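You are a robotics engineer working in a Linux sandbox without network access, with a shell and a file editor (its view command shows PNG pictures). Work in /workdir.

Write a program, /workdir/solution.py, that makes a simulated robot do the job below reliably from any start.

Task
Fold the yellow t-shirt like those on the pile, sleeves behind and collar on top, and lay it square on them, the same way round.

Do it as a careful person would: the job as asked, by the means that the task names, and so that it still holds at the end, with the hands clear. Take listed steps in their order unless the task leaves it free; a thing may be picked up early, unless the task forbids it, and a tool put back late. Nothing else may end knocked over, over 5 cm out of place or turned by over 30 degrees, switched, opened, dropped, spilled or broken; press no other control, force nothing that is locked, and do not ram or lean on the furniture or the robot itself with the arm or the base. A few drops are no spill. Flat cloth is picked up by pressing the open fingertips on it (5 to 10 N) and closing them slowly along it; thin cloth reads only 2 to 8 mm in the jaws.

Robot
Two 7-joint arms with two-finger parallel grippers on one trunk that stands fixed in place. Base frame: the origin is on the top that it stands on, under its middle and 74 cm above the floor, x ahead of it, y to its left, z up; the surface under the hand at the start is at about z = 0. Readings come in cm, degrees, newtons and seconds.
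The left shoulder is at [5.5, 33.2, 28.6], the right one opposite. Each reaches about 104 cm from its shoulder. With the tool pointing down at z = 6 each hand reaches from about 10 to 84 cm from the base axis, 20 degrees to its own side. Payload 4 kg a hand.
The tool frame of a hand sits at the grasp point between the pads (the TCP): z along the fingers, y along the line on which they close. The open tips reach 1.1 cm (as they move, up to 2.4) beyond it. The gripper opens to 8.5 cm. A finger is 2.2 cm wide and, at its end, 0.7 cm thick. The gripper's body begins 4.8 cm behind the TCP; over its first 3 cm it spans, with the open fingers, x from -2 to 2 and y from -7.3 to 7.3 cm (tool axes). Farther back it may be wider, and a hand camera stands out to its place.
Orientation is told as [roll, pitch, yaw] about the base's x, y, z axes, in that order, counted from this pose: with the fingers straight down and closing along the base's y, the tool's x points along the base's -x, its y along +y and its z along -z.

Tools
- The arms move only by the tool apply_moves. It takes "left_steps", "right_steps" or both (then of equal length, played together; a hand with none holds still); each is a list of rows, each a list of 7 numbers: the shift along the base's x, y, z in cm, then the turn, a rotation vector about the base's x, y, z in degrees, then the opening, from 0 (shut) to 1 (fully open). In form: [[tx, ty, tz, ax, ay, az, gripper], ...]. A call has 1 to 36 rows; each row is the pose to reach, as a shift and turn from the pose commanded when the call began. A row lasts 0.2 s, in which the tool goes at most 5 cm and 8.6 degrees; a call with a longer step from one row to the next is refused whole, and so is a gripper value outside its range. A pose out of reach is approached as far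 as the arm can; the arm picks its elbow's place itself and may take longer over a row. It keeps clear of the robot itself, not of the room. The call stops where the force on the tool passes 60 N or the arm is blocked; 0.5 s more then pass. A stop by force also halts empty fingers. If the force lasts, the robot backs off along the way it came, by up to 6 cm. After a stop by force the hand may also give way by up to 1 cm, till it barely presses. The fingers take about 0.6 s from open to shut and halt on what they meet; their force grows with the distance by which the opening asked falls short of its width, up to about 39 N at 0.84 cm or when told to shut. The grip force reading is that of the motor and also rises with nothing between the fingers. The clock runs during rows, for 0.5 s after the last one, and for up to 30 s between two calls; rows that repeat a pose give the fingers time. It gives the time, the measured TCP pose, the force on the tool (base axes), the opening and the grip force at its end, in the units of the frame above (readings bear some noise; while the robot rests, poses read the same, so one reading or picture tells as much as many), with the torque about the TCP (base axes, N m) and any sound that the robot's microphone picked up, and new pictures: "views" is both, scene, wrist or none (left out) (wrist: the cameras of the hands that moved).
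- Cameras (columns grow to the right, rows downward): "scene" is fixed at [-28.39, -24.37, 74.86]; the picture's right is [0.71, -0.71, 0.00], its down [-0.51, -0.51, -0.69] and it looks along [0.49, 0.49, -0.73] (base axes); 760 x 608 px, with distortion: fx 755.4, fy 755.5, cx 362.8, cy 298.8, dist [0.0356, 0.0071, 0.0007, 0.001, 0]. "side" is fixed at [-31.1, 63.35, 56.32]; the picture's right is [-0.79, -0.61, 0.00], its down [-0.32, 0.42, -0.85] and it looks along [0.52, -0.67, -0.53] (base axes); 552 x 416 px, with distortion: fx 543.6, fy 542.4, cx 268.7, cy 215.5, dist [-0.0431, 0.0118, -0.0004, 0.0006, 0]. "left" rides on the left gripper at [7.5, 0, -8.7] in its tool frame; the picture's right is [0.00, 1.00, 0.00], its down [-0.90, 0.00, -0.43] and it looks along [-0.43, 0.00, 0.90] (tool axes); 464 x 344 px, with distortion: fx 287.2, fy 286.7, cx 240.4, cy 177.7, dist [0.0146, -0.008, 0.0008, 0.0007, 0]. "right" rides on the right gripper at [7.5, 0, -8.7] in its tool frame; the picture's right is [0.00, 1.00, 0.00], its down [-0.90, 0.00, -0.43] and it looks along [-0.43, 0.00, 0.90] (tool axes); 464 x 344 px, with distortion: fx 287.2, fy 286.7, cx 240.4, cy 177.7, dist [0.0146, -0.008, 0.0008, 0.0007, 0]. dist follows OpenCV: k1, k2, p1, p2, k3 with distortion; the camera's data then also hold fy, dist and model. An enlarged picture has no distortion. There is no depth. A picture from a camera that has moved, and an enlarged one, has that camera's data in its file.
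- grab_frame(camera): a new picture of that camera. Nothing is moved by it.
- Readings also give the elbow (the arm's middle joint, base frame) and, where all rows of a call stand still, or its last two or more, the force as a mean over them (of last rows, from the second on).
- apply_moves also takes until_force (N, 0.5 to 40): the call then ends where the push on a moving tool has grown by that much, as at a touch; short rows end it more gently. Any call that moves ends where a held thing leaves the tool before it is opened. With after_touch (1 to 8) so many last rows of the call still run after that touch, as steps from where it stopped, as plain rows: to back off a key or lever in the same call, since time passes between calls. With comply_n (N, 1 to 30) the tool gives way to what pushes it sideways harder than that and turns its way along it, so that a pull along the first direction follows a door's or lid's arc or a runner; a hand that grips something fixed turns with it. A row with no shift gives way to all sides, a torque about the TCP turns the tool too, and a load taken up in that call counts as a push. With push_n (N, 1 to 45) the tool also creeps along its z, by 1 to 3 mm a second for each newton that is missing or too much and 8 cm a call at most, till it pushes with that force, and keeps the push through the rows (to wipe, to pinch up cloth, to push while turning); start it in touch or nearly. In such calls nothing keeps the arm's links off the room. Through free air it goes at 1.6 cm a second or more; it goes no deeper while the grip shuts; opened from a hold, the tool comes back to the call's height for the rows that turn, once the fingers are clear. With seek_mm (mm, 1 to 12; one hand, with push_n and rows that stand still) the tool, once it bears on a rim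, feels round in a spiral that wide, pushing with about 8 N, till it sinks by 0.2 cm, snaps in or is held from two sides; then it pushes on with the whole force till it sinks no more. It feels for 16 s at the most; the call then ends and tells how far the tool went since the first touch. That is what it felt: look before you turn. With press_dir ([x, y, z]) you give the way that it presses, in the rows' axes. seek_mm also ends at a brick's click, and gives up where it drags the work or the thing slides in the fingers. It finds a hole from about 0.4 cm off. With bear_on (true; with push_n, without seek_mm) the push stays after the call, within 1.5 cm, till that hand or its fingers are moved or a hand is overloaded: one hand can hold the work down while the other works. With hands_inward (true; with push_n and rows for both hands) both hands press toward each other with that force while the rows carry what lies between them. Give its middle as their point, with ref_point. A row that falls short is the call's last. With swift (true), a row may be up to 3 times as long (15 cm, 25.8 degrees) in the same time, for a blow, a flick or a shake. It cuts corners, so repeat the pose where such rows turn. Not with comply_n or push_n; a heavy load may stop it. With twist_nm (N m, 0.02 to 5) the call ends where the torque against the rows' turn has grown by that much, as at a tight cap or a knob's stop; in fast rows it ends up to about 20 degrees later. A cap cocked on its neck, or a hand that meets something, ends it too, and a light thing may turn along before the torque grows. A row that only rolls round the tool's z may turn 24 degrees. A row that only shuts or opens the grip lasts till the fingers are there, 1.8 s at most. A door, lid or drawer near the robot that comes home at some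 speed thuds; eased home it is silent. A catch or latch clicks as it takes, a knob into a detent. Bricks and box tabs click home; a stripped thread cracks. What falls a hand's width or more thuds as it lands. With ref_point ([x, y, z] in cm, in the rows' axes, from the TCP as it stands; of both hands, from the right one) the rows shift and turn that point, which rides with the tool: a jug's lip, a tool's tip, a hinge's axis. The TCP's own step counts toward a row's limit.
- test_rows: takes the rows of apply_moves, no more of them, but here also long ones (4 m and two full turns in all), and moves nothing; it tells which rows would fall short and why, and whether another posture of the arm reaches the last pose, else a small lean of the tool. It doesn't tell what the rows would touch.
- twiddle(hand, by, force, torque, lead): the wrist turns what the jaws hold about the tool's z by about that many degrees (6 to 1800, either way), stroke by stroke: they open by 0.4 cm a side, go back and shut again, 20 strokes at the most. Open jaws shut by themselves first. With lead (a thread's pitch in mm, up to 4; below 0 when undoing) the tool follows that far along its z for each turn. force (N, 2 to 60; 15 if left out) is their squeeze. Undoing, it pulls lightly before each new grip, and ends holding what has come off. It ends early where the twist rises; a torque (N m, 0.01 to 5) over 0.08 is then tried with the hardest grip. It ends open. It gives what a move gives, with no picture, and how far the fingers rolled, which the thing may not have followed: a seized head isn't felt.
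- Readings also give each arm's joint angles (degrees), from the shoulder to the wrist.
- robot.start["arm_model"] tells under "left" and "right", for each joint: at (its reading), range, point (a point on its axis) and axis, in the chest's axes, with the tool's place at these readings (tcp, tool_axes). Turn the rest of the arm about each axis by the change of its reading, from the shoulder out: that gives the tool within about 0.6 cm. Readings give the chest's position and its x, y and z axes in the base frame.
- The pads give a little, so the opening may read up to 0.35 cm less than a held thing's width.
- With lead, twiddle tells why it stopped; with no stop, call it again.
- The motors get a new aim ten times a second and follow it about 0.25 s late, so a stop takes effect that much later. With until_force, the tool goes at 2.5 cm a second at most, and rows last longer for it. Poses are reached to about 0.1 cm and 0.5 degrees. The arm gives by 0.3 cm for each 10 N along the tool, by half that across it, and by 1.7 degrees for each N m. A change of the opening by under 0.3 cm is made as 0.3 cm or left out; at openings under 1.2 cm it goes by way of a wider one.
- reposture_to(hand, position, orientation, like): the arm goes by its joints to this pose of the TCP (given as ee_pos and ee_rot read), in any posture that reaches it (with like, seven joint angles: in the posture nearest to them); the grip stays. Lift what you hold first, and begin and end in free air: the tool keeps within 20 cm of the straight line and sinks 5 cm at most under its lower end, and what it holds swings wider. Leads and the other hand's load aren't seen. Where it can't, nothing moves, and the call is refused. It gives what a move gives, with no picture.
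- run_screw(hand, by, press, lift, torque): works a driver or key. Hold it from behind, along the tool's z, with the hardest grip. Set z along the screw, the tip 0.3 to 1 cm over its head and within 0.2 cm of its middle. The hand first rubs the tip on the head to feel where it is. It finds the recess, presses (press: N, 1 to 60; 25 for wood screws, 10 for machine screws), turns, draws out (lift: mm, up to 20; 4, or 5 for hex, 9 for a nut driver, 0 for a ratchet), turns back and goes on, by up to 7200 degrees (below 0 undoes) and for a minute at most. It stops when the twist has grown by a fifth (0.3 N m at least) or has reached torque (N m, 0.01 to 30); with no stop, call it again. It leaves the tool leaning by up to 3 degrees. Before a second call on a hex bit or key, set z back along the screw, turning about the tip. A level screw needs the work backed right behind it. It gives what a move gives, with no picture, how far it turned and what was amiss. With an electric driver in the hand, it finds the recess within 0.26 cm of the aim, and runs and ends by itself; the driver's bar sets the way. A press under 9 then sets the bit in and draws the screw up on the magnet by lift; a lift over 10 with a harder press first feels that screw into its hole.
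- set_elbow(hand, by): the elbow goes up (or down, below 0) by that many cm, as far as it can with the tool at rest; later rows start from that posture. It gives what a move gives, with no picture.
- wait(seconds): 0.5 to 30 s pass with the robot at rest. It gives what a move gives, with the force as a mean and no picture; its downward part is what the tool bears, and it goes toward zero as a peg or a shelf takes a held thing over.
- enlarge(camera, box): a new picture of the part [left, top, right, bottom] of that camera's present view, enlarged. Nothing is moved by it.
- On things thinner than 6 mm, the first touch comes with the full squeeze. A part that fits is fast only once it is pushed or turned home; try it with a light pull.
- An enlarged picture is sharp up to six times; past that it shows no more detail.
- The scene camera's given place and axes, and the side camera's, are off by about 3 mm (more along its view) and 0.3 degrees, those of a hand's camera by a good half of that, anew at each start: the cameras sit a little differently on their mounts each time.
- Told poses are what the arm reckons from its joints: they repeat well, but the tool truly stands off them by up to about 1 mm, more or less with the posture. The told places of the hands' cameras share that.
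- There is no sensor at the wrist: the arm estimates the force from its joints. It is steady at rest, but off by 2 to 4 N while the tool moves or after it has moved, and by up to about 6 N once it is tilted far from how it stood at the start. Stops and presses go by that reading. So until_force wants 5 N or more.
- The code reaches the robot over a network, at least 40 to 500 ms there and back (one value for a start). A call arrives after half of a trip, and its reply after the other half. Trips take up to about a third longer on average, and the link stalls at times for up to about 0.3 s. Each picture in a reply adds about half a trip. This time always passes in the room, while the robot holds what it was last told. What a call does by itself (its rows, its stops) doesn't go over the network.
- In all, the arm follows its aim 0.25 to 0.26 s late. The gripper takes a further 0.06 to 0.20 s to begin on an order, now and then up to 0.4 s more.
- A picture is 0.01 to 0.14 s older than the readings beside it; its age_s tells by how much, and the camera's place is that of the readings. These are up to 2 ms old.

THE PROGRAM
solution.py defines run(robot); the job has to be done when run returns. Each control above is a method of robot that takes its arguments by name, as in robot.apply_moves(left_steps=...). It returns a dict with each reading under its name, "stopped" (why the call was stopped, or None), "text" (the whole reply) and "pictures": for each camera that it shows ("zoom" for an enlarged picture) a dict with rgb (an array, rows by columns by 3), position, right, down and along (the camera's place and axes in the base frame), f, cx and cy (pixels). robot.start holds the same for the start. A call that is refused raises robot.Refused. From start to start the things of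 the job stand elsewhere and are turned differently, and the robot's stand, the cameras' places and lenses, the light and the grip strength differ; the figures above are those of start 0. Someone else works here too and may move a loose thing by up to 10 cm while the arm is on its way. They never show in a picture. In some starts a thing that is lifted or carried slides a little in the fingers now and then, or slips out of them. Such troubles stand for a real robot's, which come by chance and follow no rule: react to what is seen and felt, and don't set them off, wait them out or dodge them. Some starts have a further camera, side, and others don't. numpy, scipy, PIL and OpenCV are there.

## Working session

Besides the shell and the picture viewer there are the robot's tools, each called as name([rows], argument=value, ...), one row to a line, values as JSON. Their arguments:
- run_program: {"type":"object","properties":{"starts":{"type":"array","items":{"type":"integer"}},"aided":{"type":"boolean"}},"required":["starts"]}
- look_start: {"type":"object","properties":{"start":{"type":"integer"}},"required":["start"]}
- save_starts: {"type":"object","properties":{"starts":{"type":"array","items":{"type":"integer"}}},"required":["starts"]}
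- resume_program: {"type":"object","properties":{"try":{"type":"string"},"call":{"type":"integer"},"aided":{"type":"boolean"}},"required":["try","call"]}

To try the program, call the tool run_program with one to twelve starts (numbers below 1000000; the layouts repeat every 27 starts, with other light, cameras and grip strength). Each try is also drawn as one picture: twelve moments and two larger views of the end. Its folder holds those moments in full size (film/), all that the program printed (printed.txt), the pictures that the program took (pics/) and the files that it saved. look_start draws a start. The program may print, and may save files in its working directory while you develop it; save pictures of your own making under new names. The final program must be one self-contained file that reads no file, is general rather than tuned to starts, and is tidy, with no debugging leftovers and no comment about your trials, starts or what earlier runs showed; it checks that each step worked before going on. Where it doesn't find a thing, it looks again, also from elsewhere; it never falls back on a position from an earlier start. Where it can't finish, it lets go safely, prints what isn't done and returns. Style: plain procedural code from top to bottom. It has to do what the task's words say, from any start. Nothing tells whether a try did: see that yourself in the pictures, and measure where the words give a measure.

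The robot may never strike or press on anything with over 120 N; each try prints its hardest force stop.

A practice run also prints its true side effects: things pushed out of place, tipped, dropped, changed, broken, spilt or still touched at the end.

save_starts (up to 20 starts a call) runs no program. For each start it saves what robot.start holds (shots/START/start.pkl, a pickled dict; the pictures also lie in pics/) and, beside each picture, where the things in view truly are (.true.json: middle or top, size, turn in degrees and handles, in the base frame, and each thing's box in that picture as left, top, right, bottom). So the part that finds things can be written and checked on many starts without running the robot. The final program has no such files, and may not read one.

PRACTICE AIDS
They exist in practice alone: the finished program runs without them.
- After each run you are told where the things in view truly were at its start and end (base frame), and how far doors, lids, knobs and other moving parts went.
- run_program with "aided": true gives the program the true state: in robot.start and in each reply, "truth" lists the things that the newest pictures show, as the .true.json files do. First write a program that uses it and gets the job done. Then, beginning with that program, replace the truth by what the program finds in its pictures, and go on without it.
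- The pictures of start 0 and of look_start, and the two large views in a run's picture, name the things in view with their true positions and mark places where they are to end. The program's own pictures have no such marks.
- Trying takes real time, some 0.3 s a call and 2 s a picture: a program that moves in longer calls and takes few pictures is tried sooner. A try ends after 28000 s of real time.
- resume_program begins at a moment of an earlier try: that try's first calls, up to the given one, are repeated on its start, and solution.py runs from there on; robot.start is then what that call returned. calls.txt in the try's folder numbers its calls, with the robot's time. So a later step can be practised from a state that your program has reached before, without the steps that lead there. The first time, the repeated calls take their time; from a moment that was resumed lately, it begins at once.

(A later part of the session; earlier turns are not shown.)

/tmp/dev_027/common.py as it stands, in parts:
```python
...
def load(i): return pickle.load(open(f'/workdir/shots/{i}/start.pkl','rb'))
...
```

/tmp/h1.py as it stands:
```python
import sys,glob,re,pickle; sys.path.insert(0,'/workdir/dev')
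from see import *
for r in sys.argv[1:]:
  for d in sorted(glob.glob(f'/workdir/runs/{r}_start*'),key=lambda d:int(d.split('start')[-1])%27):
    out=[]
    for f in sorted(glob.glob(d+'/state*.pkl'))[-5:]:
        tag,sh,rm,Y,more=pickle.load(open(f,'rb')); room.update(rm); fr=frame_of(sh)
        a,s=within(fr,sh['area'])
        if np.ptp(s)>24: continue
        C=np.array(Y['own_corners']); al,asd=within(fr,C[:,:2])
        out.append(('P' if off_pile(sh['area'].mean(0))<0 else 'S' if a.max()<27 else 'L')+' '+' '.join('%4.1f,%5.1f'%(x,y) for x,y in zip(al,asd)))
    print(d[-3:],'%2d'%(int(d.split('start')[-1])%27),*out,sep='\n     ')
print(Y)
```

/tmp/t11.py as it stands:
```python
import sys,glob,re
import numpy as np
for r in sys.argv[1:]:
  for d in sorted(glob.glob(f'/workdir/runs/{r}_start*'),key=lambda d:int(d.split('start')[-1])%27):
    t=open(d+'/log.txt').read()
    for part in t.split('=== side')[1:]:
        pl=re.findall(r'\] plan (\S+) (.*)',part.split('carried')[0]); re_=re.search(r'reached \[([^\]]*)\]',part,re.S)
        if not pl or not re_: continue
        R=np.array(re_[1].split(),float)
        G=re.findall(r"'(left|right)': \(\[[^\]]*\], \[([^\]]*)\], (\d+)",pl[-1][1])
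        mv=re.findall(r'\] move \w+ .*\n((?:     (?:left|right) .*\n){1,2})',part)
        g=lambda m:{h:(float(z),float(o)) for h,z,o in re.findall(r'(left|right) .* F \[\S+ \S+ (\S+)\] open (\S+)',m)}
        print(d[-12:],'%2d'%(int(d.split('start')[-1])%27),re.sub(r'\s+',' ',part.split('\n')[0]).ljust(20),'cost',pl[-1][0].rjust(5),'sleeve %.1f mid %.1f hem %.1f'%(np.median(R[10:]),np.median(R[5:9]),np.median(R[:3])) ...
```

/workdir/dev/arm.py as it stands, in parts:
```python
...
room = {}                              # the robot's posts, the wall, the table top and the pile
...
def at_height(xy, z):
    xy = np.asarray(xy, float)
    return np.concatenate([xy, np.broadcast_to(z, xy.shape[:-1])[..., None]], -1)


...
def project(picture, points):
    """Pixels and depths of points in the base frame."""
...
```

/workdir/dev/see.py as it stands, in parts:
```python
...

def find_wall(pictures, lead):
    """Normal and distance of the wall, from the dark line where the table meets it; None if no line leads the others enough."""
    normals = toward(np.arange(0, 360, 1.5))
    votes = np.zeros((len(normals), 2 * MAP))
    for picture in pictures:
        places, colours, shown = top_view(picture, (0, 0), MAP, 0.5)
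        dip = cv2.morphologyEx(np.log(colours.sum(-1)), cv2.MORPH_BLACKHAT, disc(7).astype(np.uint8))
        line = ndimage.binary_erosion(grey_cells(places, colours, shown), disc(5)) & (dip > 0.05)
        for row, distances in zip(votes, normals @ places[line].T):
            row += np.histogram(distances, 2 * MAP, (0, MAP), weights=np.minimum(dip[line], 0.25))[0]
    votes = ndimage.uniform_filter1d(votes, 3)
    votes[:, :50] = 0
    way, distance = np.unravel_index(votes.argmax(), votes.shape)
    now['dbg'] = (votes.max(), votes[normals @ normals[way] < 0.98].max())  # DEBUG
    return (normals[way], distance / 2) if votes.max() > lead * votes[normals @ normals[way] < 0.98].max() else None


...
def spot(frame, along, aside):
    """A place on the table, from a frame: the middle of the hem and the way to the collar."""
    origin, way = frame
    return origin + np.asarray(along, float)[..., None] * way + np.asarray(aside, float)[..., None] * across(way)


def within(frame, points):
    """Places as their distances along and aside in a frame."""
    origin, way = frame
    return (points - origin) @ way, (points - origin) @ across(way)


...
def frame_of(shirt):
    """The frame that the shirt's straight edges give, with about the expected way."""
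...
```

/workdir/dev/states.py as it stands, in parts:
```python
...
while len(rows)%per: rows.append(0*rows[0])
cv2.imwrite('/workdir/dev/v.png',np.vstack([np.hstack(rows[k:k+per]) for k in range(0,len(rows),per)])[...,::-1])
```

```bash
cd /workdir; python /tmp/t11.py 030; python /tmp/h1.py 030 | grep -v '^     [SP]' | tr '\n' ' ' | sed 's/ \(6[0-9][0-9]\|70[0-9]\) /\n\1 /g' | cut -c1-120; grep -h '\] pile' runs/030_start*/log.txt | sed 's/.*\] pile//' | cut -c1-90 | head -24; cat > /tmp/strips.py <<'E'
import sys,glob,re,pickle; sys.path.insert(0,'/workdir/dev')
from see import *
o=[]
for d in sorted(glob.glob(f'/workdir/runs/{sys.argv[1]}_start*'),key=lambda d:int(d.split('start')[-1])%27):
    best=None
    for f in sorted(glob.glob(d+'/state*.pkl')):
        tag,sh,rm,Y,more=pickle.load(open(f,'rb')); room.update(rm); fr=frame_of(sh); a,s=within(fr,sh['area'])
        if np.ptp(s)<24 and a.max()>30: best=(sh,fr)
    if not best: continue
    sh,fr=best; px=11; ga=np.arange(42,-3,-1/px); gs=np.arange(13,-13,-1/px)
    pl=spot(fr,ga[:,None]+0*gs,gs+0*ga[:,None]); uv=project(sh['pictures'][0],at_height(pl,0.6))[0].astype(np.float32); v=cv2.remap(sh['pictures'][0]['rgb'],uv,None,cv2.INTER_LINEAR).astype(float)
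    v=np.clip(v*(215/np.percentile(v.max(2),95)),0,255).astype(np.uint8); cv2.putText(v,d[-3:],(3,14),0,0.5,(255,0,0),1); o.append(v)
while len(o)%6: o.append(0*o[0])
cv2.imwrite('/workdir/dev/v.png',np.vstack([np.hstack(o[k:k+6]) for k in range(0,len(o),6)])[...,::-1])
E
python /tmp/strips.py 030
```

```text
030_start677  2  -1 [8.6 6.8] 2      cost  15.1 sleeve 8.2 mid 7.8 hem 7.0 l sk0 tilt0 o0.35 r sk0 tilt20 o0.19
030_start677  2  1 [8.8 6.7] 2       cost  26.7 sleeve 8.2 mid 7.5 hem 6.3 r sk0 tilt0 o0.27 l sk15 tilt11 o0.32
030_start678  3  -1 [8.6 6.8] 2      cost  14.7 sleeve 8.1 mid 8.1 hem 7.3 l sk165 tilt20 o0.2 r sk0 tilt11 o0.24
030_start678  3  1 [8.8 6.5] 2       cost   2.9 sleeve 9.6 mid 9.0 hem 8.5 l sk0 tilt11 o0.28 r sk0 tilt0 o0.24
030_start681  6  -1 [8.6 6.8] 2      cost  10.3 sleeve 7.8 mid 7.5 hem 6.9 l sk0 tilt0 o0.24 r sk0 tilt11 o0.28
030_start681  6  1 [9.1 6.8] 2       cost  62.3 sleeve 6.3 mid 6.8 hem 5.7 l sk15 tilt30 o0.2 r sk150 tilt30 o0.2
030_start682  7  1 [8.6 6.8] 2       cost   1.9 sleeve 8.1 mid 7.8 hem 7.2 l sk0 tilt0 o0.19 r sk0 tilt0 o0.19
030_start682  7  -1 [8.8 6.6] 2      cost  13.7 sleeve 7.8 mid 7.5 hem 6.5 l sk0 tilt30 o0.19 r sk0 tilt0 o0.31
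030_start684  9  -1 [8.6 6.8] 2      cost  19.4 sleeve 7.9 mid 7.2 hem 6.4 l sk0 tilt0 o0.4 r sk0 tilt20 o0.23
030_start684  9  1 [9. 7.] 2         cost  19.1 sleeve 8.2 mid 8.0 hem 7.6 r sk0 tilt0 o0.36 l sk15 tilt11 o0.23
030_start692 17  -1 [8.6 6.8] 2      cost  19.4 sleeve 7.5 mid 8.0 hem 7.2 l sk165 tilt11 o0.39 r sk0 tilt0 o0.25
030_start692 17  1 [9.1 6.6] 2       cost   2.8 sleeve 8.5 mid 8.2 hem 7.4 l sk0 tilt11 o0.28 r sk0 tilt0 o0.25
030_start693 18  1 [8.6 6.8] 2       cost  34.4 sleeve 7.2 mid 6.5 hem 5.7 r sk15 tilt20 o0.24 l sk0 tilt20 o0.28
030_start693 18  -1 [9.3 7.3] 2      cost   6.2 sleeve 8.2 mid 8.5 hem 7.6 r sk0 tilt11 o0.28 l sk0 tilt0 o0.28
030_start695 20  -1 [8.6 6.8] 2      cost  16.1 sleeve 8.1 mid 7.8 hem 7.1 l sk0 tilt0 o0.24 r sk0 tilt11 o0.2
030_start695 20  1 [8.9 6.6] 2       cost  12.0 sleeve 7.0 mid 7.7 hem 6.9 r sk165 tilt11 o0.28 l sk0 tilt11 o0.28
030_start696 21  -1 [8.6 6.8] 2      cost  11.2 sleeve 6.8 mid 6.6 hem 6.6 l sk165 tilt20 o0.15 r sk0 tilt11 o0.33
030_start696 21  1 [9.5 6.9] 2       cost   4.8 sleeve 9.0 mid 8.8 hem 8.1 l sk0 tilt11 o0.29 r sk0 tilt0 o0.24
030_start701 26  -1 [8.6 6.8] 2      cost  18.7 sleeve 8.0 mid 7.8 hem 7.1 l sk0 tilt0 o0.24 r sk0 tilt20 o0.24
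030_start701 26  1 [8.9 6.6] 2       cost  19.2 sleeve 8.7 mid 8.7 hem 7.9 r sk0 tilt0 o0.36 l sk15 tilt0 o0.24
677       2      L  0.3, -0.7  1.5, -0.1 26.4,  4.6 29.6,  4.8
678       3      L -0.2, -2.8  1.6,  0.8 29.5, -1.9 29.2,  4.6
681       6
682       7      L  0.6,  0.5  0.9,  1.5 30.1, -4.0 29.5,  5.4
684       9      L  0.1, -0.1  1.4,  0.9 30.0, -1.0 30.4, -0.7
690      15
692      17      L  0.4, -1.2  2.1,  0.8 29.2, -3.1 30.7,  3.7
693      18      L  0.9, -0.0  1.2,  1.2 29.2,  1.7 29.7,  4.6
695      20      L  0.6, -1.8  1.5,  0.7 28.5, -2.0 27.7, -3.8
696      21      L  0.8, -2.3  1.4,  1.0 29.5, -3.4 27.2,  4.0
697      22
701      26      L  0.1, -1.3  1.1,  3.6 28.5, -3.8 28.7,  5.2 {'name': 'yellow t-shirt', 'centre': [40.8, -21.9, 5.4], 
 [ 42.3 -21.7] 58.0 [19.7 17.8] 4.05 ([41.9, -21.6, 3.0], 56.0) 
 [ 42.1 -21.9] 58.0 [19.5 18. ] 4.05 ([41.9, -21.6, 3.0], 56.0) 
 [22.2 -3.9] 26.0 [19.6 17.9] 4.04 ([22.4, -3.6, 3.0], 25.0) 
 [22.1 -3.9] 27.0 [19.7 17.9] 4.04 ([22.4, -3.6, 3.0], 25.0) 
 [ 41.5 -22.5] 63.0 [19.7 17.5] 4.06 ([41.2, -22.5, 3.0], 64.0) 
 [ 41.5 -22.6] 66.0 [19.9 18.1] 4.06 ([41.2, -22.5, 3.0], 64.0) 
 [ 28.5 -22.4] -12.0 [19.9 17.8] 3.93 ([28.7, -22.3, 3.0], -13.0) 
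 [ 28.6 -22.4] -11.0 [19.7 17.9] 3.93 ([28.7, -22.3, 3.0], -13.0) 
 [ 43.9 -20.6] 61.0 [19.8 18. ] 3.87 ([43.6, -20.8, 3.0], 59.0) 
 [ 43.8 -20.9] 62.0 [19.8 18.2] 3.87 ([43.6, -20.8, 3.0], 59.0) 
 [ 43.5 -24.2] 66.0 [19.8 17.7] 3.93 ([43.3, -24.2, 3.0], 66.0) 
 [25.4 -3.4] 47.0 [19.7 17.3] 3.97 ([25.2, -3.1, 3.0], 48.0) 
 [25.3 -2.9] 47.0 [19.8 18. ] 3.97 ([25.2, -3.1, 3.0], 48.0) 
 [-18.8  25.6] 179.0 [19.8 17.5] 4.02 ([-18.7, 25.5, 3.0], 180.0) 
 [-18.8  25.6] -177.0 [19.9 18.1] 4.02 ([-18.7, 25.5, 3.0], 180.0) 
 [ 43.9 -24.3] 27.0 [19.6 17.9] 3.95 ([43.9, -24.0, 3.0], 25.0) 
 [ 43.9 -24.2] 23.0 [19.9 17.5] 3.95 ([43.9, -24.0, 3.0], 25.0) 
 [21.8 -4. ] 20.0 [19.8 17.4] 3.71 ([22.0, -4.0, 3.0], 22.0) 
 [21.9 -4.2] 21.0 [19.7 17.5] 3.71 ([22.0, -4.0, 3.0], 22.0) 
 [-11.1  23.4] -179.0 [19.8 18.1] 4.07 ([-11.2, 23.0, 3.0], 178.0) 
 [ 41.5 -21.9] 43.0 [19.7 18. ] 4.02 ([41.3, -21.4, 3.0], 41.0) 
 [ 41.3 -21.4] 43.0 [19.5 17.8] 4.02 ([41.3, -21.4, 3.0], 41.0) 
```

View /workdir/dev/v.png

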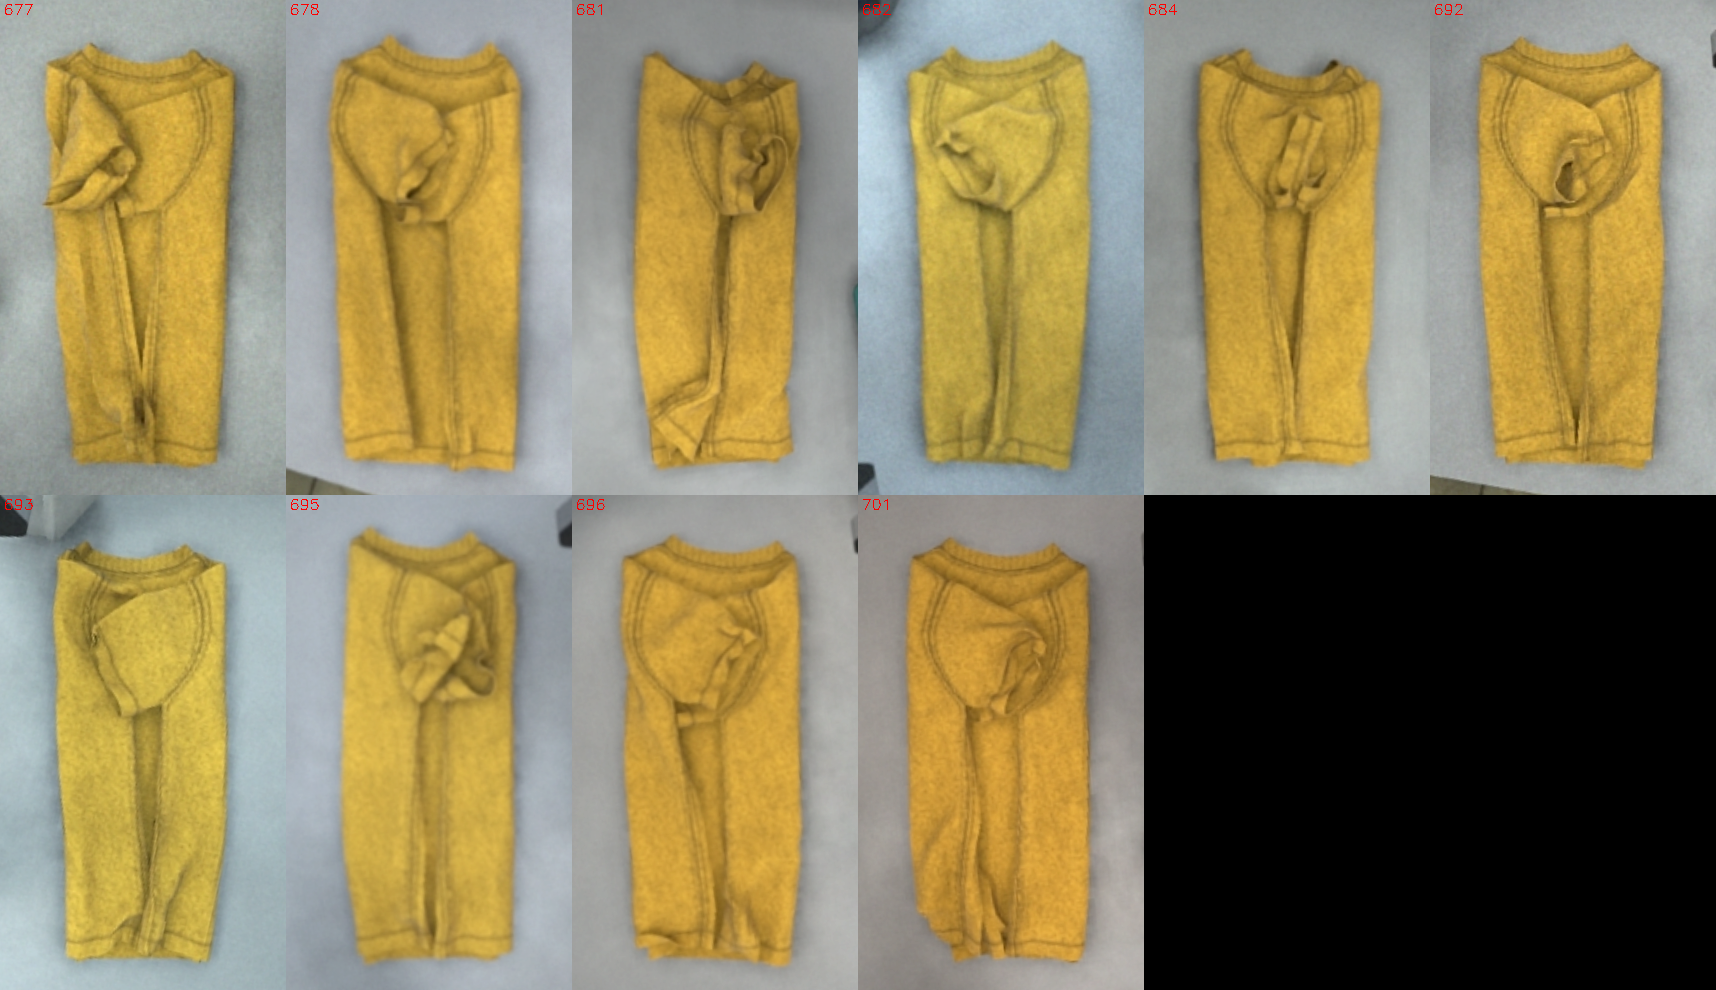

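```bash
cd /workdir && wc -l dev/*.py && cat dev/arm.py
```

```text
   135 dev/acts.py
   558 dev/arm.py
    35 dev/base0.py
   124 dev/base1.py
     8 dev/brief.py
    11 dev/build.py
    27 dev/common.py
    24 dev/fake.py
   414 dev/job.py
    35 dev/kin.py
    18 dev/looks.py
    20 dev/mont.py
    38 dev/note.py
   301 dev/plans.py
    29 dev/res.py
   265 dev/see.py
    21 dev/states.py
    21 dev/story.py
    11 dev/t1.py
    19 dev/t2.py
    43 dev/t3.py
    15 dev/t4.py
    19 dev/t5.py
    38 dev/t6.py
    16 dev/t7.py
    36 dev/t8.py
     2 dev/walls.py
  2283 total
import re

import numpy as np
import cv2
from scipy import ndimage, sparse
from scipy.spatial import cKDTree
from scipy.spatial.transform import Rotation

HANDS = ("left", "right")
OTHER = {"left": "right", "right": "left"}
DOWN = np.diag([-1.0, 1.0, -1.0])      # tool axes at roll = pitch = yaw = 0
UP = np.array([0.0, 0.0, 1.0])
CROSS = np.cross(np.eye(3), np.eye(3)[:, None]).reshape(3, 9)        # makes a vector into its cross-product matrix
AJAR = 0.37                            # opening of empty hands, and before a pinch
HOVER = 9.0                            # fingertip height for moves with empty hands
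CEILING = 92.0                         # the arms stay about as low as the robot's head
NEVER = 1e3                            # cost of what cannot be done
SWEEP = np.array([1, 1, 0.7, 0.8, 0.4, 0.5, 0.25])        # how much of the arm each joint swings

# Balls that cover an arm: (share of the link, radius) and (place in the tool frame, radius).
UPPER_ARM = np.array([(0.0, 7.0), (0.25, 5.5), (0.5, 5.0), (0.75, 5.5), (1.0, 7.0)])
FOREARM = np.array([(0.28, 5.0), (0.52, 4.2), (0.76, 4.5), (1.0, 5.8)])
GRIPPER = np.array([(0, 0, -23, 4.5), (3.5, 2, -16, 4.2), (3.5, -2, -16, 4.2), (0, 0, -12, 4.3), (7.5, 0, -9, 3.2),
                    (0, 3, -6, 3.2), (0, -3, -6, 3.2), (0, 0, -1, 2.5)])
RADII = np.r_[UPPER_ARM[:, 1], FOREARM[:, 1], GRIPPER[:, 3]]
# Balls that cover the trunk: foot, plate, mast and head.
TRUNK = np.array([(0, 0, 3, 6.0)] + [(x, 0, 10, 3.8) for x in (-10, -5, 0, 4)]
                 + [(-16 * k / 18, 0, 10 + 60 * k / 18, 2.8) for k in range(19)] + [(-14, 0, 80, 8.0)])

now = {"missed": []}                   # the robot, its last reply, what it was last told and postures that it didn't get to
room = {}                              # the robot's posts, the wall, the table top and the pile


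class Trouble(Exception):
    """A step that could not be done."""


# ---------------------------------------------------------------- geometry

def unit(v):
    return v / np.maximum(np.linalg.norm(v, axis=-1, keepdims=True), 1e-9)


def heading(v):
    return np.degrees(np.arctan2(v[..., 1], v[..., 0]))


def toward(angle):
    return np.stack([np.cos(np.radians(angle)), np.sin(np.radians(angle))], -1)


def across(way):
    """The direction to the left of a level one."""
    return np.stack([-way[..., 1], way[..., 0]], -1)


def wrapped(angle):
    return (angle + 180) % 360 - 180


def at_height(xy, z):
    xy = np.asarray(xy, float)
    return np.concatenate([xy, np.broadcast_to(z, xy.shape[:-1])[..., None]], -1)


def turn(axis, degrees):
    """Rotation matrices about unit axes; both may be arrays."""
    k = (axis @ CROSS).reshape(axis.shape + (3,))
    a = np.radians(degrees)[..., None, None]
    return np.eye(3) + np.sin(a) * k + (1 - np.cos(a)) * (k @ k)


def finer(path, parts):
    """A path, along the first axis, with each step cut into parts."""
    shares = (np.arange(parts) / parts).reshape((1, -1) + (1,) * (path.ndim - 1))
    return np.concatenate([(path[:-1, None] + shares * np.diff(path, axis=0)[:, None]).reshape((-1,) + path.shape[1:]), path[-1:]])


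def off_pile(points):
    """How far places lie from the pile's edge; below 0 on it."""
    pile = room["pile"]
    beyond = np.abs((np.asarray(points) - pile["middle"]) @ np.stack([pile["way"], across(pile["way"])], 1)) - pile["size"] / 2 - 0.1
    return np.linalg.norm(np.maximum(beyond, 0), axis=-1) + np.minimum(beyond.max(-1), 0)


def tip_length(opening):
    """How far the fingertips reach beyond the TCP."""
    return np.interp(opening, [0, 0.4, 0.5, 0.6, 0.8, 1], [2.35, 2.27, 2.2, 2.08, 1.7, 1.1])


# ---------------------------------------------------------------- arm model

def read_arms(start):
    chest = np.array(start["chest position"])
    for hand in HANDS:
        model = {key: np.array(value, float) for key, value in start["arm_model"][hand].items()}
        model["point"] += chest
        model["tcp"] += chest
        model["axis"] = unit(model["axis"])
        model["tool_axes"] = Rotation.from_matrix(model["tool_axes"].T).as_matrix()
        now[hand] = {"model": model, "opening": 1.0, "aim": None}
        points, axes, _, _ = forward(hand, np.zeros(7))
        model["sign"] = np.sign(axes.sum(1))
        model["shoulder"] = np.r_[points[0, :2], points[1, 2]]
        model["column"] = np.array([(*points[0, :2], z, 5.3) for z in (3, 9, 15, 21)])
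        model["plain"] = plain_postures(hand)
    room["posts"] = np.r_[TRUNK, now["left"]["model"]["column"], now["right"]["model"]["column"]]


def forward(hand, joints):
    """Joint places, joint axes, TCP and tool axes for an array of postures."""
    model = now[hand]["model"]
    frame = np.broadcast_to(np.eye(3), joints.shape[:-1] + (3, 3))
    shift, points, axes = 0, [], []
    for i in range(7):
        points.append(frame @ model["point"][i] + shift)
        axes.append(frame @ model["axis"][i])
        frame = frame @ turn(model["axis"][i], joints[..., i] - model["at"][i])
        shift = points[-1] - frame @ model["point"][i]
    return np.stack(points, -2), np.stack(axes, -2), frame @ model["tcp"] + shift, frame @ model["tool_axes"]


def inverse(hand, joints, tcp, tool, rounds):
    """Move postures to TCP poses with the least joint motion, as the arm does; also gives what is left."""
    low, high = now[hand]["model"]["range"].T
    for k in range(rounds + 1):
        points, axes, here, frame = forward(hand, joints)
        twist = np.cross(frame, tool, axis=-2).sum(-1) / 2
        miss = np.concatenate([tcp - here, 30 * twist], -1)
        if k == rounds:
            return joints, np.linalg.norm(tcp - here, axis=-1) + 10 * np.linalg.norm(tool - frame, axis=(-1, -2))
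        rates = np.concatenate([np.cross(axes, here[..., None, :] - points), 30 * axes], -1)
        step = np.degrees(rates @ np.linalg.solve(np.swapaxes(rates, -1, -2) @ rates + 4 * np.eye(6), miss[..., None]))[..., 0]
        joints = np.clip(joints + step / np.maximum(1, np.abs(step).max(-1, keepdims=True) / 25), low, high)


def postures_for(hand, tcp, tool, swing):
    """Elbow-up postures for TCP poses, with the elbow swung sideways by about `swing`; the arm never turns through its outer side."""
    model = now[hand]["model"]
    inward = heading(-model["shoulder"])
    way = inward + wrapped(heading(tcp - 31 * tool[..., 2] - model["shoulder"]) - inward)
    first, roll = np.clip(way + swing / 2, -155, 155), wrapped(way - heading(tool[..., 1]) - 90)
    seed = np.stack(np.broadcast_arrays(first, 30, way - first - 0.2 * swing, 95, 0.3 * swing, 55, roll), -1)
    return inverse(hand, seed * model["sign"], tcp, tool, 12)


def plain_postures(hand):
    """A net of postures round the shoulder, with the elbow up and the fingers down."""
    shoulder = now[hand]["model"]["shoulder"]
    way, out, z, roll = (a.ravel() for a in np.meshgrid(heading(-shoulder) + np.arange(-175, 176, 14), [22, 31, 43, 57], [15, 28, 42], [-90, 90]))
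    joints, miss = postures_for(hand, at_height(shoulder[:2] + out[:, None] * toward(way), z), turn(UP, way + roll) @ DOWN, 0 * way)
    return joints[strain(hand, joints, miss) < 3]


def balls(hand, joints):
    points, _, tcp, tool = forward(hand, joints)
    shoulder, elbow, wrist = (points[..., i, None, :] for i in (1, 3, 5))
    return np.concatenate([shoulder + (elbow - shoulder) * UPPER_ARM[:, :1], elbow + (wrist - elbow) * FOREARM[:, :1],
                           tcp[..., None, :] + GRIPPER[:, :3] @ np.swapaxes(tool, -1, -2)], -2)


def gap(centres, radii, others, other_radii):
    """Least distance between two sets of balls."""
    centres, others = centres.astype(np.float32), others.astype(np.float32)
    apart = -2 * centres @ np.swapaxes(others, -1, -2).copy()
    apart += (centres ** 2).sum(-1)[..., :, None] + 0.01
    apart += (others ** 2).sum(-1)[..., None, :]
    np.sqrt(apart, out=apart)
    apart -= (radii[:, None] + other_radii).astype(np.float32)
    return apart.reshape(apart.shape[:-2] + (-1,)).min(-1).astype(float)


def clearance(hand, body):
    """Distance of an arm's balls from the walls, the table, the ceiling, the trunk and both arms' columns."""
    fixed = np.r_[TRUNK, now[OTHER[hand]]["model"]["column"]]
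    own = np.r_[now[hand]["model"]["column"], [(*now[hand]["model"]["shoulder"], 6.5)]]
    least = np.minimum(gap(body, RADII, fixed[:, :3], fixed[:, 3]), gap(body[..., 8:, :], RADII[8:], own[:, :3], own[:, 3]) - 2)
    least = np.minimum(least, gap(body[..., 10:, :], RADII[10:], body[..., 1:3, :], RADII[1:3]) - 1)
    least = np.minimum(least, np.minimum((body[..., :-1, 2] - RADII[:-1]).min(-1) + 1, CEILING - (body[..., 2] + RADII).max(-1)))
    normals, distances = room["walls"]
    return np.minimum(least, (distances - 2 - body[..., :2] @ normals.T - RADII[:, None]).min((-1, -2)))


def crowding(distance):
    return np.where(distance < 0, NEVER - distance, np.maximum(4 - distance, 0) ** 2 / 4 + 4 * np.maximum(2 - distance, 0))


def strain(hand, joints, miss):
    """The cost of postures that miss their pose, are near a joint's end or are twisted."""
    low, high = now[hand]["model"]["range"].T
    margin = np.minimum(joints - low, high - joints).min(-1)
    twist = (np.maximum(np.abs(joints[..., [2, 4]]) - 60, 0) ** 2).sum(-1) / 1000
    return np.where((miss > 1) | (margin < 3), NEVER + miss, np.maximum(20 - margin, 0) ** 2 / 100 + twist)


def posture_cost(hand, joints, miss, body):
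    return strain(hand, joints, miss) + crowding(clearance(hand, body))


def joints_now(hand):
    return np.array(now["reply"][hand + "_joint angles"], float)


# ---------------------------------------------------------------- planning of grips

def leaning(lean, yaw):
    """Tool axes with the fingers slanted toward the vector `lean`, by its length in degrees."""
    return turn(unit(np.cross(at_height(lean, 0), UP)), np.linalg.norm(lean, axis=-1)) @ turn(UP, yaw) @ DOWN


def grip_ways(hand, grip, partner, limit):
    """Ways for one hand to carry out a grip, leaning as it needs to: costs, first postures, tool axes and balls along its path."""
    if limit < 0:
        return None
    spin = np.broadcast_to(grip.get("spin", 0), len(grip["path"]))
    skews = np.array([0, -15, 15, -30, 30] if grip["fussy"] > 30 else [0, -30, 30, -60, 60, 90], float)
    skew, swing = (a.reshape(-1, 1) for a in np.meshgrid(np.r_[skews, skews + 180], [0, -50, 50]))
    yaw = grip["closing"] - 90 + skew
    cost = grip["fussy"] * np.sin(np.radians(skew)) ** 2 + (swing / 80) ** 2
    changes = np.r_[[(0, 0)], 12 * toward(np.arange(0, 360, 60)), 24 * toward(np.arange(30, 360, 60))]
    trail = []
    for k, tip in enumerate(grip["path"]):
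        if k == 0 or grip.get("press"):        # both fingertips stay at one height
            lean = toward(yaw + spin[k]) * np.array([0, -10, 10, -20, 20, -30, 30])[:, None]
        else:
            lean = lean + changes
            cost = cost + (changes ** 2).sum(1) / 2000
        tool = leaning(lean, yaw + spin[k])
        tcp = tip - tip_length(0) * tool[..., 2]
        joints, miss = postures_for(hand, tcp, tool, swing) if k == 0 else inverse(hand, joints, tcp, tool, 3)
        body = balls(hand, joints)
        cost = cost + posture_cost(hand, joints, miss, body) / 2 + (lean ** 2).sum(-1) / (2500 if k else 300)
        guess = 0
        if partner is not None:
            beside = partner["path"][k] + np.array([8, 16, 24, 32])[:, None] * UP
            guess = np.maximum(6 - gap(body, RADII, beside, 4.5), 0) ** 2 / 12
        alive = np.flatnonzero(cost.min(1) < cost.min() + 15)
        pick = alive[:, None], (cost + guess)[alive].argmin(1)[:, None]
        cost, lean, joints, yaw = cost[pick], lean[pick], joints[pick], yaw[alive]
        trail = [[part[alive] for part in step] for step in trail] + [[joints, tool[pick]]]
        if cost.min() > limit:
            return None
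    joints, tools = (np.concatenate(part, 1) for part in zip(*trail))
    tip = at_height(grip["path"][0][:2], HOVER + 0.7 * grip["path"][0][2])
    above, miss = inverse(hand, joints[:, 0], tip - tip_length(0) * tools[:, 0, :, 2], tools[:, 0], 4)
    bodies = balls(hand, np.concatenate([above[None], finer(joints.swapaxes(0, 1), 3)]).swapaxes(0, 1))
    cost = cost[:, 0] + strain(hand, above, miss) + crowding(clearance(hand, bodies).min(1)) + np.abs(above - joints_now(hand)).max(1) / 300
    for missed in now["missed"]:
        cost += 15 * (np.abs(above - missed).max(1) < 20)
    return cost, above, tools, bodies


def path_cost(paths):
    """The cost of fingers that pass close by the pile, and of cloth between two hands that brushes a post."""
    tips = finer(paths.swapaxes(0, 1), 3)
    low = tips[tips[..., 2] < room["pile"]["top"] - 0.8]
    cost = crowding(off_pile(low[:, :2]).min(initial=99) - 2) + crowding(off_pile(tips[0, tips[0, :, 2] < 2, :2]).min(initial=99) - 3.2)
    if len(paths) == 2:
        cloth = np.linspace(tips[:, 0], tips[:, 1], 9)
        cloth = np.r_[cloth.reshape(-1, 3), at_height(cloth[2:-2, tips[..., 2].min(1) > 12, :2], 9).reshape(-1, 3)]
        cost += crowding(gap(cloth, np.zeros(len(cloth)), room["posts"][:, :3], room["posts"][:, 3]) + 0.5)
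    return cost


def paths_of(grips):
    return np.array([grip["path"] for grip in grips])


def plan_grips(grips, limit=NEVER / 2):
    """Share one or two grips out among the hands; gives the cost and each hand's grip, first posture and tool axes."""
    best, toll = (limit, None), path_cost(paths_of(grips))
    for order in (HANDS, HANDS[::-1]):
        ways = []
        for hand, grip, partner in zip(order, grips, grips[::-1] if len(grips) == 2 else [None]):
            ways.append(grip_ways(hand, grip, partner, best[0] - toll - sum(way[0].min() for way in ways)))
            if ways[-1] is None:
                break
        else:
            cost = ways[0][0] + toll
            if len(grips) == 2:
                apart = gap(ways[0][3][:, None], RADII, ways[1][3][None], RADII).min(-1)
                cost = cost[:, None] + ways[1][0] + crowding(apart - 0.5) + np.maximum(9 - apart, 0) / 3
            pick = np.unravel_index(cost.argmin(), cost.shape)
            if cost[pick] < best[0]:
                best = (cost[pick], {hand: dict(grip, joints=way[1][i], tools=way[2][i], bodies=way[3][i])
                                     for hand, grip, way, i in zip(order, grips, ways, pick)})
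    return best if best[1] else (NEVER, None)


# ---------------------------------------------------------------- moving
< truncated lines 320-322 >
... that lead one empty hand to the goal posture past the room and the other arm, or None."""
    other = balls(OTHER[hand], other_joints)

    def spare(joints):
        body = balls(hand, joints)
        return np.minimum(np.minimum(clearance(hand, body), gap(body, RADII, other, RADII) - margin), 3 * (body[..., -1, 2] - HOVER - 1))

    def spare_between(firsts, seconds):
        counts = (np.abs((seconds - firsts) * SWEEP).max(1) / 5).astype(int) + 3
        starts, link = np.cumsum(counts) - counts, np.repeat(np.arange(len(counts)), counts)
        shares = (np.arange(len(link)) - starts[link]) / (counts[link] - 1)
        return np.minimum.reduceat(spare(firsts[link] + shares[:, None] * (seconds - firsts)[link]), starts)

    ends = np.stack([start, goal])
    least = spare(ends)
    if np.abs(goal - start).max() < 3:
        return []
    if least[1] < -1:
        return None
    if spare_between(ends[:1], ends[1:])[0] > min(least.min(), 4) - 0.5:
        return [goal]
    _, _, tcp, tool = forward(hand, ends)
    shifts = np.array([at_height(far * toward(way), rise) for way in range(0, 360, 45) for far, rise in ((8, 0), (10, 10), (22, 6))])
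    aside, miss = inverse(hand, np.repeat(ends[:, None], len(shifts), 1), tcp[:, None] + shifts, tool[:, None], 6)
    plain = now[hand]["model"]["plain"]
    nodes = np.r_[aside[strain(hand, aside, miss) < 4 + strain(hand, ends, 0)[:, None]], plain[np.abs(plain[:, 0] - ends[:, 0].mean()) < np.ptp(ends[:, 0]) / 2 + 70]]
    nodes = np.r_[ends, nodes[spare(nodes) > min(least.min(), 1.5)]]
    lengths = np.linalg.norm((nodes[:, None] - nodes) * SWEEP, axis=-1)
    is_plain = np.isin(nodes[:, 0], plain[:, 0])
    linked = lengths.argsort(1).argsort(1) < 7
    linked |= (lengths + NEVER * ~is_plain).argsort(1).argsort(1) < np.where(np.arange(len(nodes)) < 2, 40, 5)[:, None]
    linked[0, 1] = True
    firsts, seconds = np.nonzero(np.triu(linked | linked.T, 1))
    spares = np.full(lengths.shape, -NEVER)
    spares[firsts, seconds] = spares[seconds, firsts] = spare_between(nodes[firsts], nodes[seconds])
    tolls = np.where(spares > min(least.min() - 0.5, 1), (lengths + 3) * (1 + np.maximum(5 - spares, 0) ** 2 / 4), 0)
    effort, before = sparse.csgraph.dijkstra(tolls, False, 1, return_predecessors=True)
    if np.isinf(effort[0]):
        return None
    route = [0]
    while route[-1] != 1:
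        route.append(before[route[-1]])
    stops = []
    while len(route) > 1:              # cut the corners where that brings the arm no nearer to anything
        enough = np.minimum(np.minimum.accumulate(spares[route[:-1], route[1:]]), 4.5) - 0.3
        route = route[np.flatnonzero(spare_between(nodes[[route[0]] * len(enough)], nodes[route[1:]]) > enough)[-1] + 1:]
        stops.append(nodes[route[0]])
    return stops


def hop_to(hand, goal, retries=1):
    """Go straight to a posture by the joints, in hops that keep the tool near a straight line; tells whether the arm got there."""
    path = np.linspace(joints_now(hand), goal, 9)
    _, _, tcp, tool = forward(hand, path)
    bow = np.linalg.norm(tcp - np.linspace(tcp[0], tcp[-1], 9), axis=1).max()
    if bow > 13 or tcp[:, 2].min() < tcp[[0, -1], 2].min() - 3 or np.abs((goal - path[0]) * SWEEP).max() > 80:
        return hop_to(hand, path[4]) and hop_to(hand, goal)
    angles = Rotation.from_matrix(tool[-1] @ DOWN).as_euler("xyz", degrees=True)
    try:
        now["reply"] = now["robot"].reposture_to(hand=hand, position=tcp[-1].tolist(), orientation=angles.tolist(), like=goal.tolist())
    except now["robot"].Refused:
        note('REFUSED', [], hand, path[0].round(), goal.round(), joints_now(OTHER[hand]).round(), traceback.format_exc()[-260:].split(chr(10))[-2])
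        return retries > 0 and hop_to(hand, path[4], 0) and hop_to(hand, goal, 0)
    now[hand]["aim"] = None
    astray = np.linalg.norm(balls(hand, joints_now(hand)) - balls(hand, goal), axis=1).max()
    note('hop', [hand], hand, goal.round().astype(int).tolist(), *(['ASTRAY', round(astray), joints_now(hand).round()] if astray > 3 else []))
    if now["reply"]["stopped"]:
        raise Trouble("the arm was stopped on its way")
    return astray < 6


def rest_postures(hand):
    """The present posture and plain ones with room round them, the nearest first."""
    joints = now[hand]["model"]["plain"]
    joints = joints[clearance(hand, balls(hand, joints)) > 3]
    return np.r_[[joints_now(hand)], joints[np.argsort(np.abs(joints - joints_now(hand)) @ SWEEP)]]


def out_of_the_way(hand, bodies, spare=6.0):
    """The nearest rest posture that keeps the spare distance, or most of it, from the other arm's balls."""
    rests = rest_postures(hand)
    return rests[np.minimum(gap(balls(hand, rests)[:, None], RADII, bodies, RADII).min(1), spare).argmax()]


def take_postures(goals):
    """Bring the empty hands to the given postures, one after the other; an arm in the way draws back first. Tells whether it could."""
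    tries = 0
    for margin, drawn_back in ((2, 0), (2, 1), (2, 2), (0, 0), (0, 1), (0, 2)):
        for first, second in (HANDS, HANDS[::-1]) * (tries < 2):
            legs = [(hand, goals.get(hand, joints_now(hand))) for hand in (first, second)]
            for hand in (second, first)[:drawn_back]:
                sweep = balls(OTHER[hand], np.linspace(joints_now(OTHER[hand]), dict(legs)[OTHER[hand]], 6))
                legs.insert(0, (hand, out_of_the_way(hand, sweep, 10)))
            joints, stops = {hand: joints_now(hand) for hand in HANDS}, []
            for hand, goal in legs:
                route = find_route(hand, joints[hand], goal, joints[OTHER[hand]], margin)
                if route is None:
                    break
                joints[hand] = goal
                stops += [(hand, stop) for stop in route]
            else:
                if all(hop_to(hand, stop) for hand, stop in stops):
                    return True
                tries += 1
    now["missed"] += goals.values()
    note('NO WAY', [], {h: (joints_now(h).round().tolist(), g.round().tolist()) for h, g in goals.items()})
    return False


def aim_now(hand):
    """The pose that the hand was last told, or where it stands if it did not get there."""
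    reply = now["reply"]
    return now[hand]["aim"] or (np.array(reply[hand + "_ee_pos"]),
                                Rotation.from_euler("xyz", reply[hand + "_ee_rot"], degrees=True).as_matrix() @ DOWN)


def rows_for(hand, goals):
    """Goals (TCP, tool axes, opening) as rows of a call."""
    origin, frame = aim_now(hand)
    return [np.r_[tcp - origin, Rotation.from_matrix(tool @ frame.T).as_rotvec(degrees=True), opening].tolist() for tcp, tool, opening in goals]


def shortfall(legs):
    """By how much the robot says that the hands would miss one of their goals."""
    text = now["robot"].test_rows(**{hand + "_steps": rows_for(hand, leg) for hand, leg in legs.items()})["text"]
    note('test', [], text[:200])
    return max([float(miss) for miss in re.findall(r"short by ([\d.]+) cm", text)], default=5 * ("short" in text))


def move(legs, speed=4.0, **options):
    """Move hands through lists of goals, in step with each other; tells whether they arrived."""
    last = {hand: (*aim_now(hand), now[hand]["opening"]) for hand in legs}
    steps = {hand: [] for hand in legs}
    for goals in zip(*legs.values()):
        goals = dict(zip(legs, goals))
        turns = {hand: Rotation.from_matrix(goals[hand][1] @ last[hand][1].T).as_rotvec() for hand in legs}
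        count = max(max(np.linalg.norm(goals[hand][0] - last[hand][0]) / speed, np.linalg.norm(turns[hand]) / 0.14) for hand in legs)
        for hand, (tcp, tool, opening) in last.items():
            steps[hand] += [(tcp + (goals[hand][0] - tcp) * share, Rotation.from_rotvec(turns[hand] * share).as_matrix() @ tool,
                             opening + (goals[hand][2] - opening) * share) for share in np.linspace(0, 1, int(count) + 2)[1:]]
        last = goals
    if len(steps[hand]) > 36:
        half = len(legs[hand]) // 2
        return all(move({hand: leg[part] for hand, leg in legs.items()}, speed, **options) for part in (np.s_[:half], np.s_[half:]))
    reply = now["reply"] = now["robot"].apply_moves(**{hand + "_steps": rows_for(hand, steps[hand]) for hand in legs}, **options)
    arrived = not reply["stopped"] and all(np.linalg.norm(last[hand][0] - reply[hand + "_ee_pos"]) < 1.2 for hand in legs)
    for hand in legs:
        now[hand].update(opening=last[hand][2], aim=last[hand][:2] if arrived else None)
    note('move', list(legs), arrived)
    return arrived


def set_fingers(hands, opening):
    move({hand: [(*aim_now(hand), opening)] for hand in hands})


def fingertips_at(tip, tool, opening):
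    """The goal of a move that puts the lowest edge of the fingertips at the height of `tip`."""
    low_edge = 0.9 * abs(tool[2, 0]) + (0.7 + 4.25 * opening) * abs(tool[2, 1])
    return np.asarray(tip) - tip_length(opening) * tool[:, 2] + low_edge * UP, tool, opening


# ---------------------------------------------------------------- cameras

def project(picture, points):
    """Pixels and depths of points in the base frame."""
    offset = np.asarray(points, float) - picture["position"]
    depth = offset @ picture["along"]
    x, y = (offset @ picture[axis] / np.maximum(depth, 1e-6) for axis in ("right", "down"))
    square = x * x + y * y
    k1, k2, p1, p2, k3 = picture.get("dist", np.zeros(5))
    scale = 1 + square * (k1 + square * (k2 + square * k3))
    x, y = x * scale + 2 * p1 * x * y + p2 * (square + 2 * x * x), y * scale + p1 * (square + 2 * y * y) + 2 * p2 * x * y
    pixels = np.stack([picture["f"] * x + picture["cx"], picture.get("fy", picture["f"]) * y + picture["cy"]], -1)
    return np.where(((square < 2) & (depth > 0))[..., None], pixels, -10), depth


def sight_gap(eye, targets, centres, radii):
    """How far the lines from an eye to the targets pass from some balls."""
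    rays = targets - eye[..., None, :]
    lengths = np.linalg.norm(rays, axis=-1)[..., None]
    offsets = centres - eye[..., None, :]
    along = unit(rays) @ np.swapaxes(offsets, -1, -2)
    nearest = np.clip(along, 0, lengths)
    return (np.sqrt(np.maximum((offsets ** 2).sum(-1)[..., None, :] - 2 * nearest * along + nearest ** 2, 0)) - radii).min(-1)


def camera_mount(hand):
    """Place and axes (right, down, along) of a hand's camera in its tool frame."""
    start = now["robot"].start
    picture = start["pictures"][hand]
    tool = Rotation.from_euler("xyz", start[hand + "_ee_rot"], degrees=True).as_matrix() @ DOWN
    axes = np.array([picture[name] for name in ("right", "down", "along")]).T
    return tool.T @ (np.array(picture["position"]) - start[hand + "_ee_pos"]), tool.T @ axes


def in_frame(picture, pixels, opening):
    """Which pixels lie inside a picture and, for a hand's camera, clear of the fingers with their opening."""
    height, width = picture["rgb"].shape[:2]
    column, row = pixels[..., 0], pixels[..., 1]
    lowest = 0.99 if opening is None else np.where(np.abs(column - picture["cx"]) < 70 * (opening > 0.9), 0.85, 0.6)
    return (column > 4) & (column < width - 4) & (row > 4) & (row < lowest * height)


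def plan_look(hand, targets, distance, upright, used):
    """A few unlike ways for a hand's camera to see the targets well, each with its cost, hand, posture and eye point."""
    place, axes = camera_mount(hand)
    picture = now["robot"].start["pictures"][hand]
    slants = [(0, 0)] + [(tilt, way) for tilt in (12, 24, 36, 48) for way in range(0, 360, 45)]
    tilt, way, roll, far = np.array([(*slant, roll, far) for slant in slants for roll in range(0, 360, 30) for far in (1, 1.15, 1.3)], float).T
    camera = turn(at_height(toward(way), 0), tilt) @ turn(UP, roll) @ DOWN
    eye = targets.mean(0) - (distance * far)[:, None] * unit(camera @ [0, -0.2, 1])
    tool = camera @ axes.T
    joints, miss = postures_for(hand, eye - tool @ place, tool, 0 * tilt)
    body = balls(hand, joints)
    local = (targets - eye[:, None]) @ camera
    seen = in_frame(picture, picture["f"] * local[..., :2] / np.maximum(local[..., 2:], 1) + (picture["cx"], picture["cy"]), 1)
    seen &= (sight_gap(eye, targets, room["posts"][:, :3], room["posts"][:, 3]) > 0) & (sight_gap(eye, targets, body[:, :9], RADII[:9]) > 0)
    cost = (posture_cost(hand, joints, miss, body) + 80 * (1 - seen.mean(1)) + upright * (tilt / 18) ** 2 + 3 * (far - 1)
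            + np.abs(joints - joints_now(hand)).max(1) / 150)
    for missed in now["missed"]:
        cost += 15 * (np.abs(joints - missed).max(1) < 20)
    for earlier in used:
        cost += np.maximum(18 - np.linalg.norm((eye - earlier["position"])[:, :2], axis=1), 0)
    picks = []
    for i in np.argsort(cost)[:200]:
        if cost[i] < NEVER and len(picks) < 5 and all(np.abs(joints[i] - joints[k])[:6].max() > 25 for k in picks):
            picks.append(i)
    return [(cost[i], hand, joints[i], eye[i]) for i in picks]


def look_at(targets, distance, upright=1.0, used=()):
    """A list with a hand camera's picture of the targets, taken away from the used pictures; empty if no hand gets there."""
    plans = [plan for hand in HANDS for plan in plan_look(hand, targets, distance, upright, used)]
    for cost, hand, joints, eye in sorted(plans, key=lambda plan: plan[0]):
        other = OTHER[hand]
        rests = rest_postures(other)
        bodies = balls(other, rests)
        spare = np.minimum(sight_gap(eye, targets, bodies, RADII).min(1), gap(bodies, RADII, balls(hand, joints), RADII) - 3)
        pick = np.minimum(spare, 3).argmax()
        if take_postures({hand: joints, other: rests[pick]} if pick else {hand: joints}):
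            note('look', [], hand, round(cost, 1))
            set_fingers([hand], 1)
            picture = seen_by(hand, now["robot"].grab_frame(camera=hand))
            set_fingers([hand], AJAR)
            return [picture]
        note('no way to look', [], hand, round(cost, 1))
    return []


def seen_by(camera, reply):
    """A camera's picture, with a mask of the pixels that the robot itself doesn't cover."""
    picture = dict(reply["pictures"][camera])
    rows, columns = np.indices(picture["rgb"].shape[:2])
    clear = in_frame(picture, np.stack([columns, rows], -1), now[camera]["opening"] if camera in HANDS else None).astype(np.uint8)
    parts = [room["posts"]]
    for hand in HANDS:
        body = np.c_[balls(hand, joints_now(hand)), RADII][:9 if hand == camera else None]
        parts += [body, (body[1:] + body[:-1]) / 2]
    parts = np.concatenate(parts)
    for pixel, depth, radius in zip(*project(picture, parts[:, :3]), parts[:, 3]):
        if depth > radius + 3 and tuple(pixel) != (-10, -10):
            cv2.circle(clear, tuple(pixel.astype(int).tolist()), int(picture["f"] * (radius + 0.5) / (depth - radius / 2)), 0, -1)
    picture["clear"] = clear
    return picture
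exec(open('/workdir/dev/note.py').read())  # DEBUG
```

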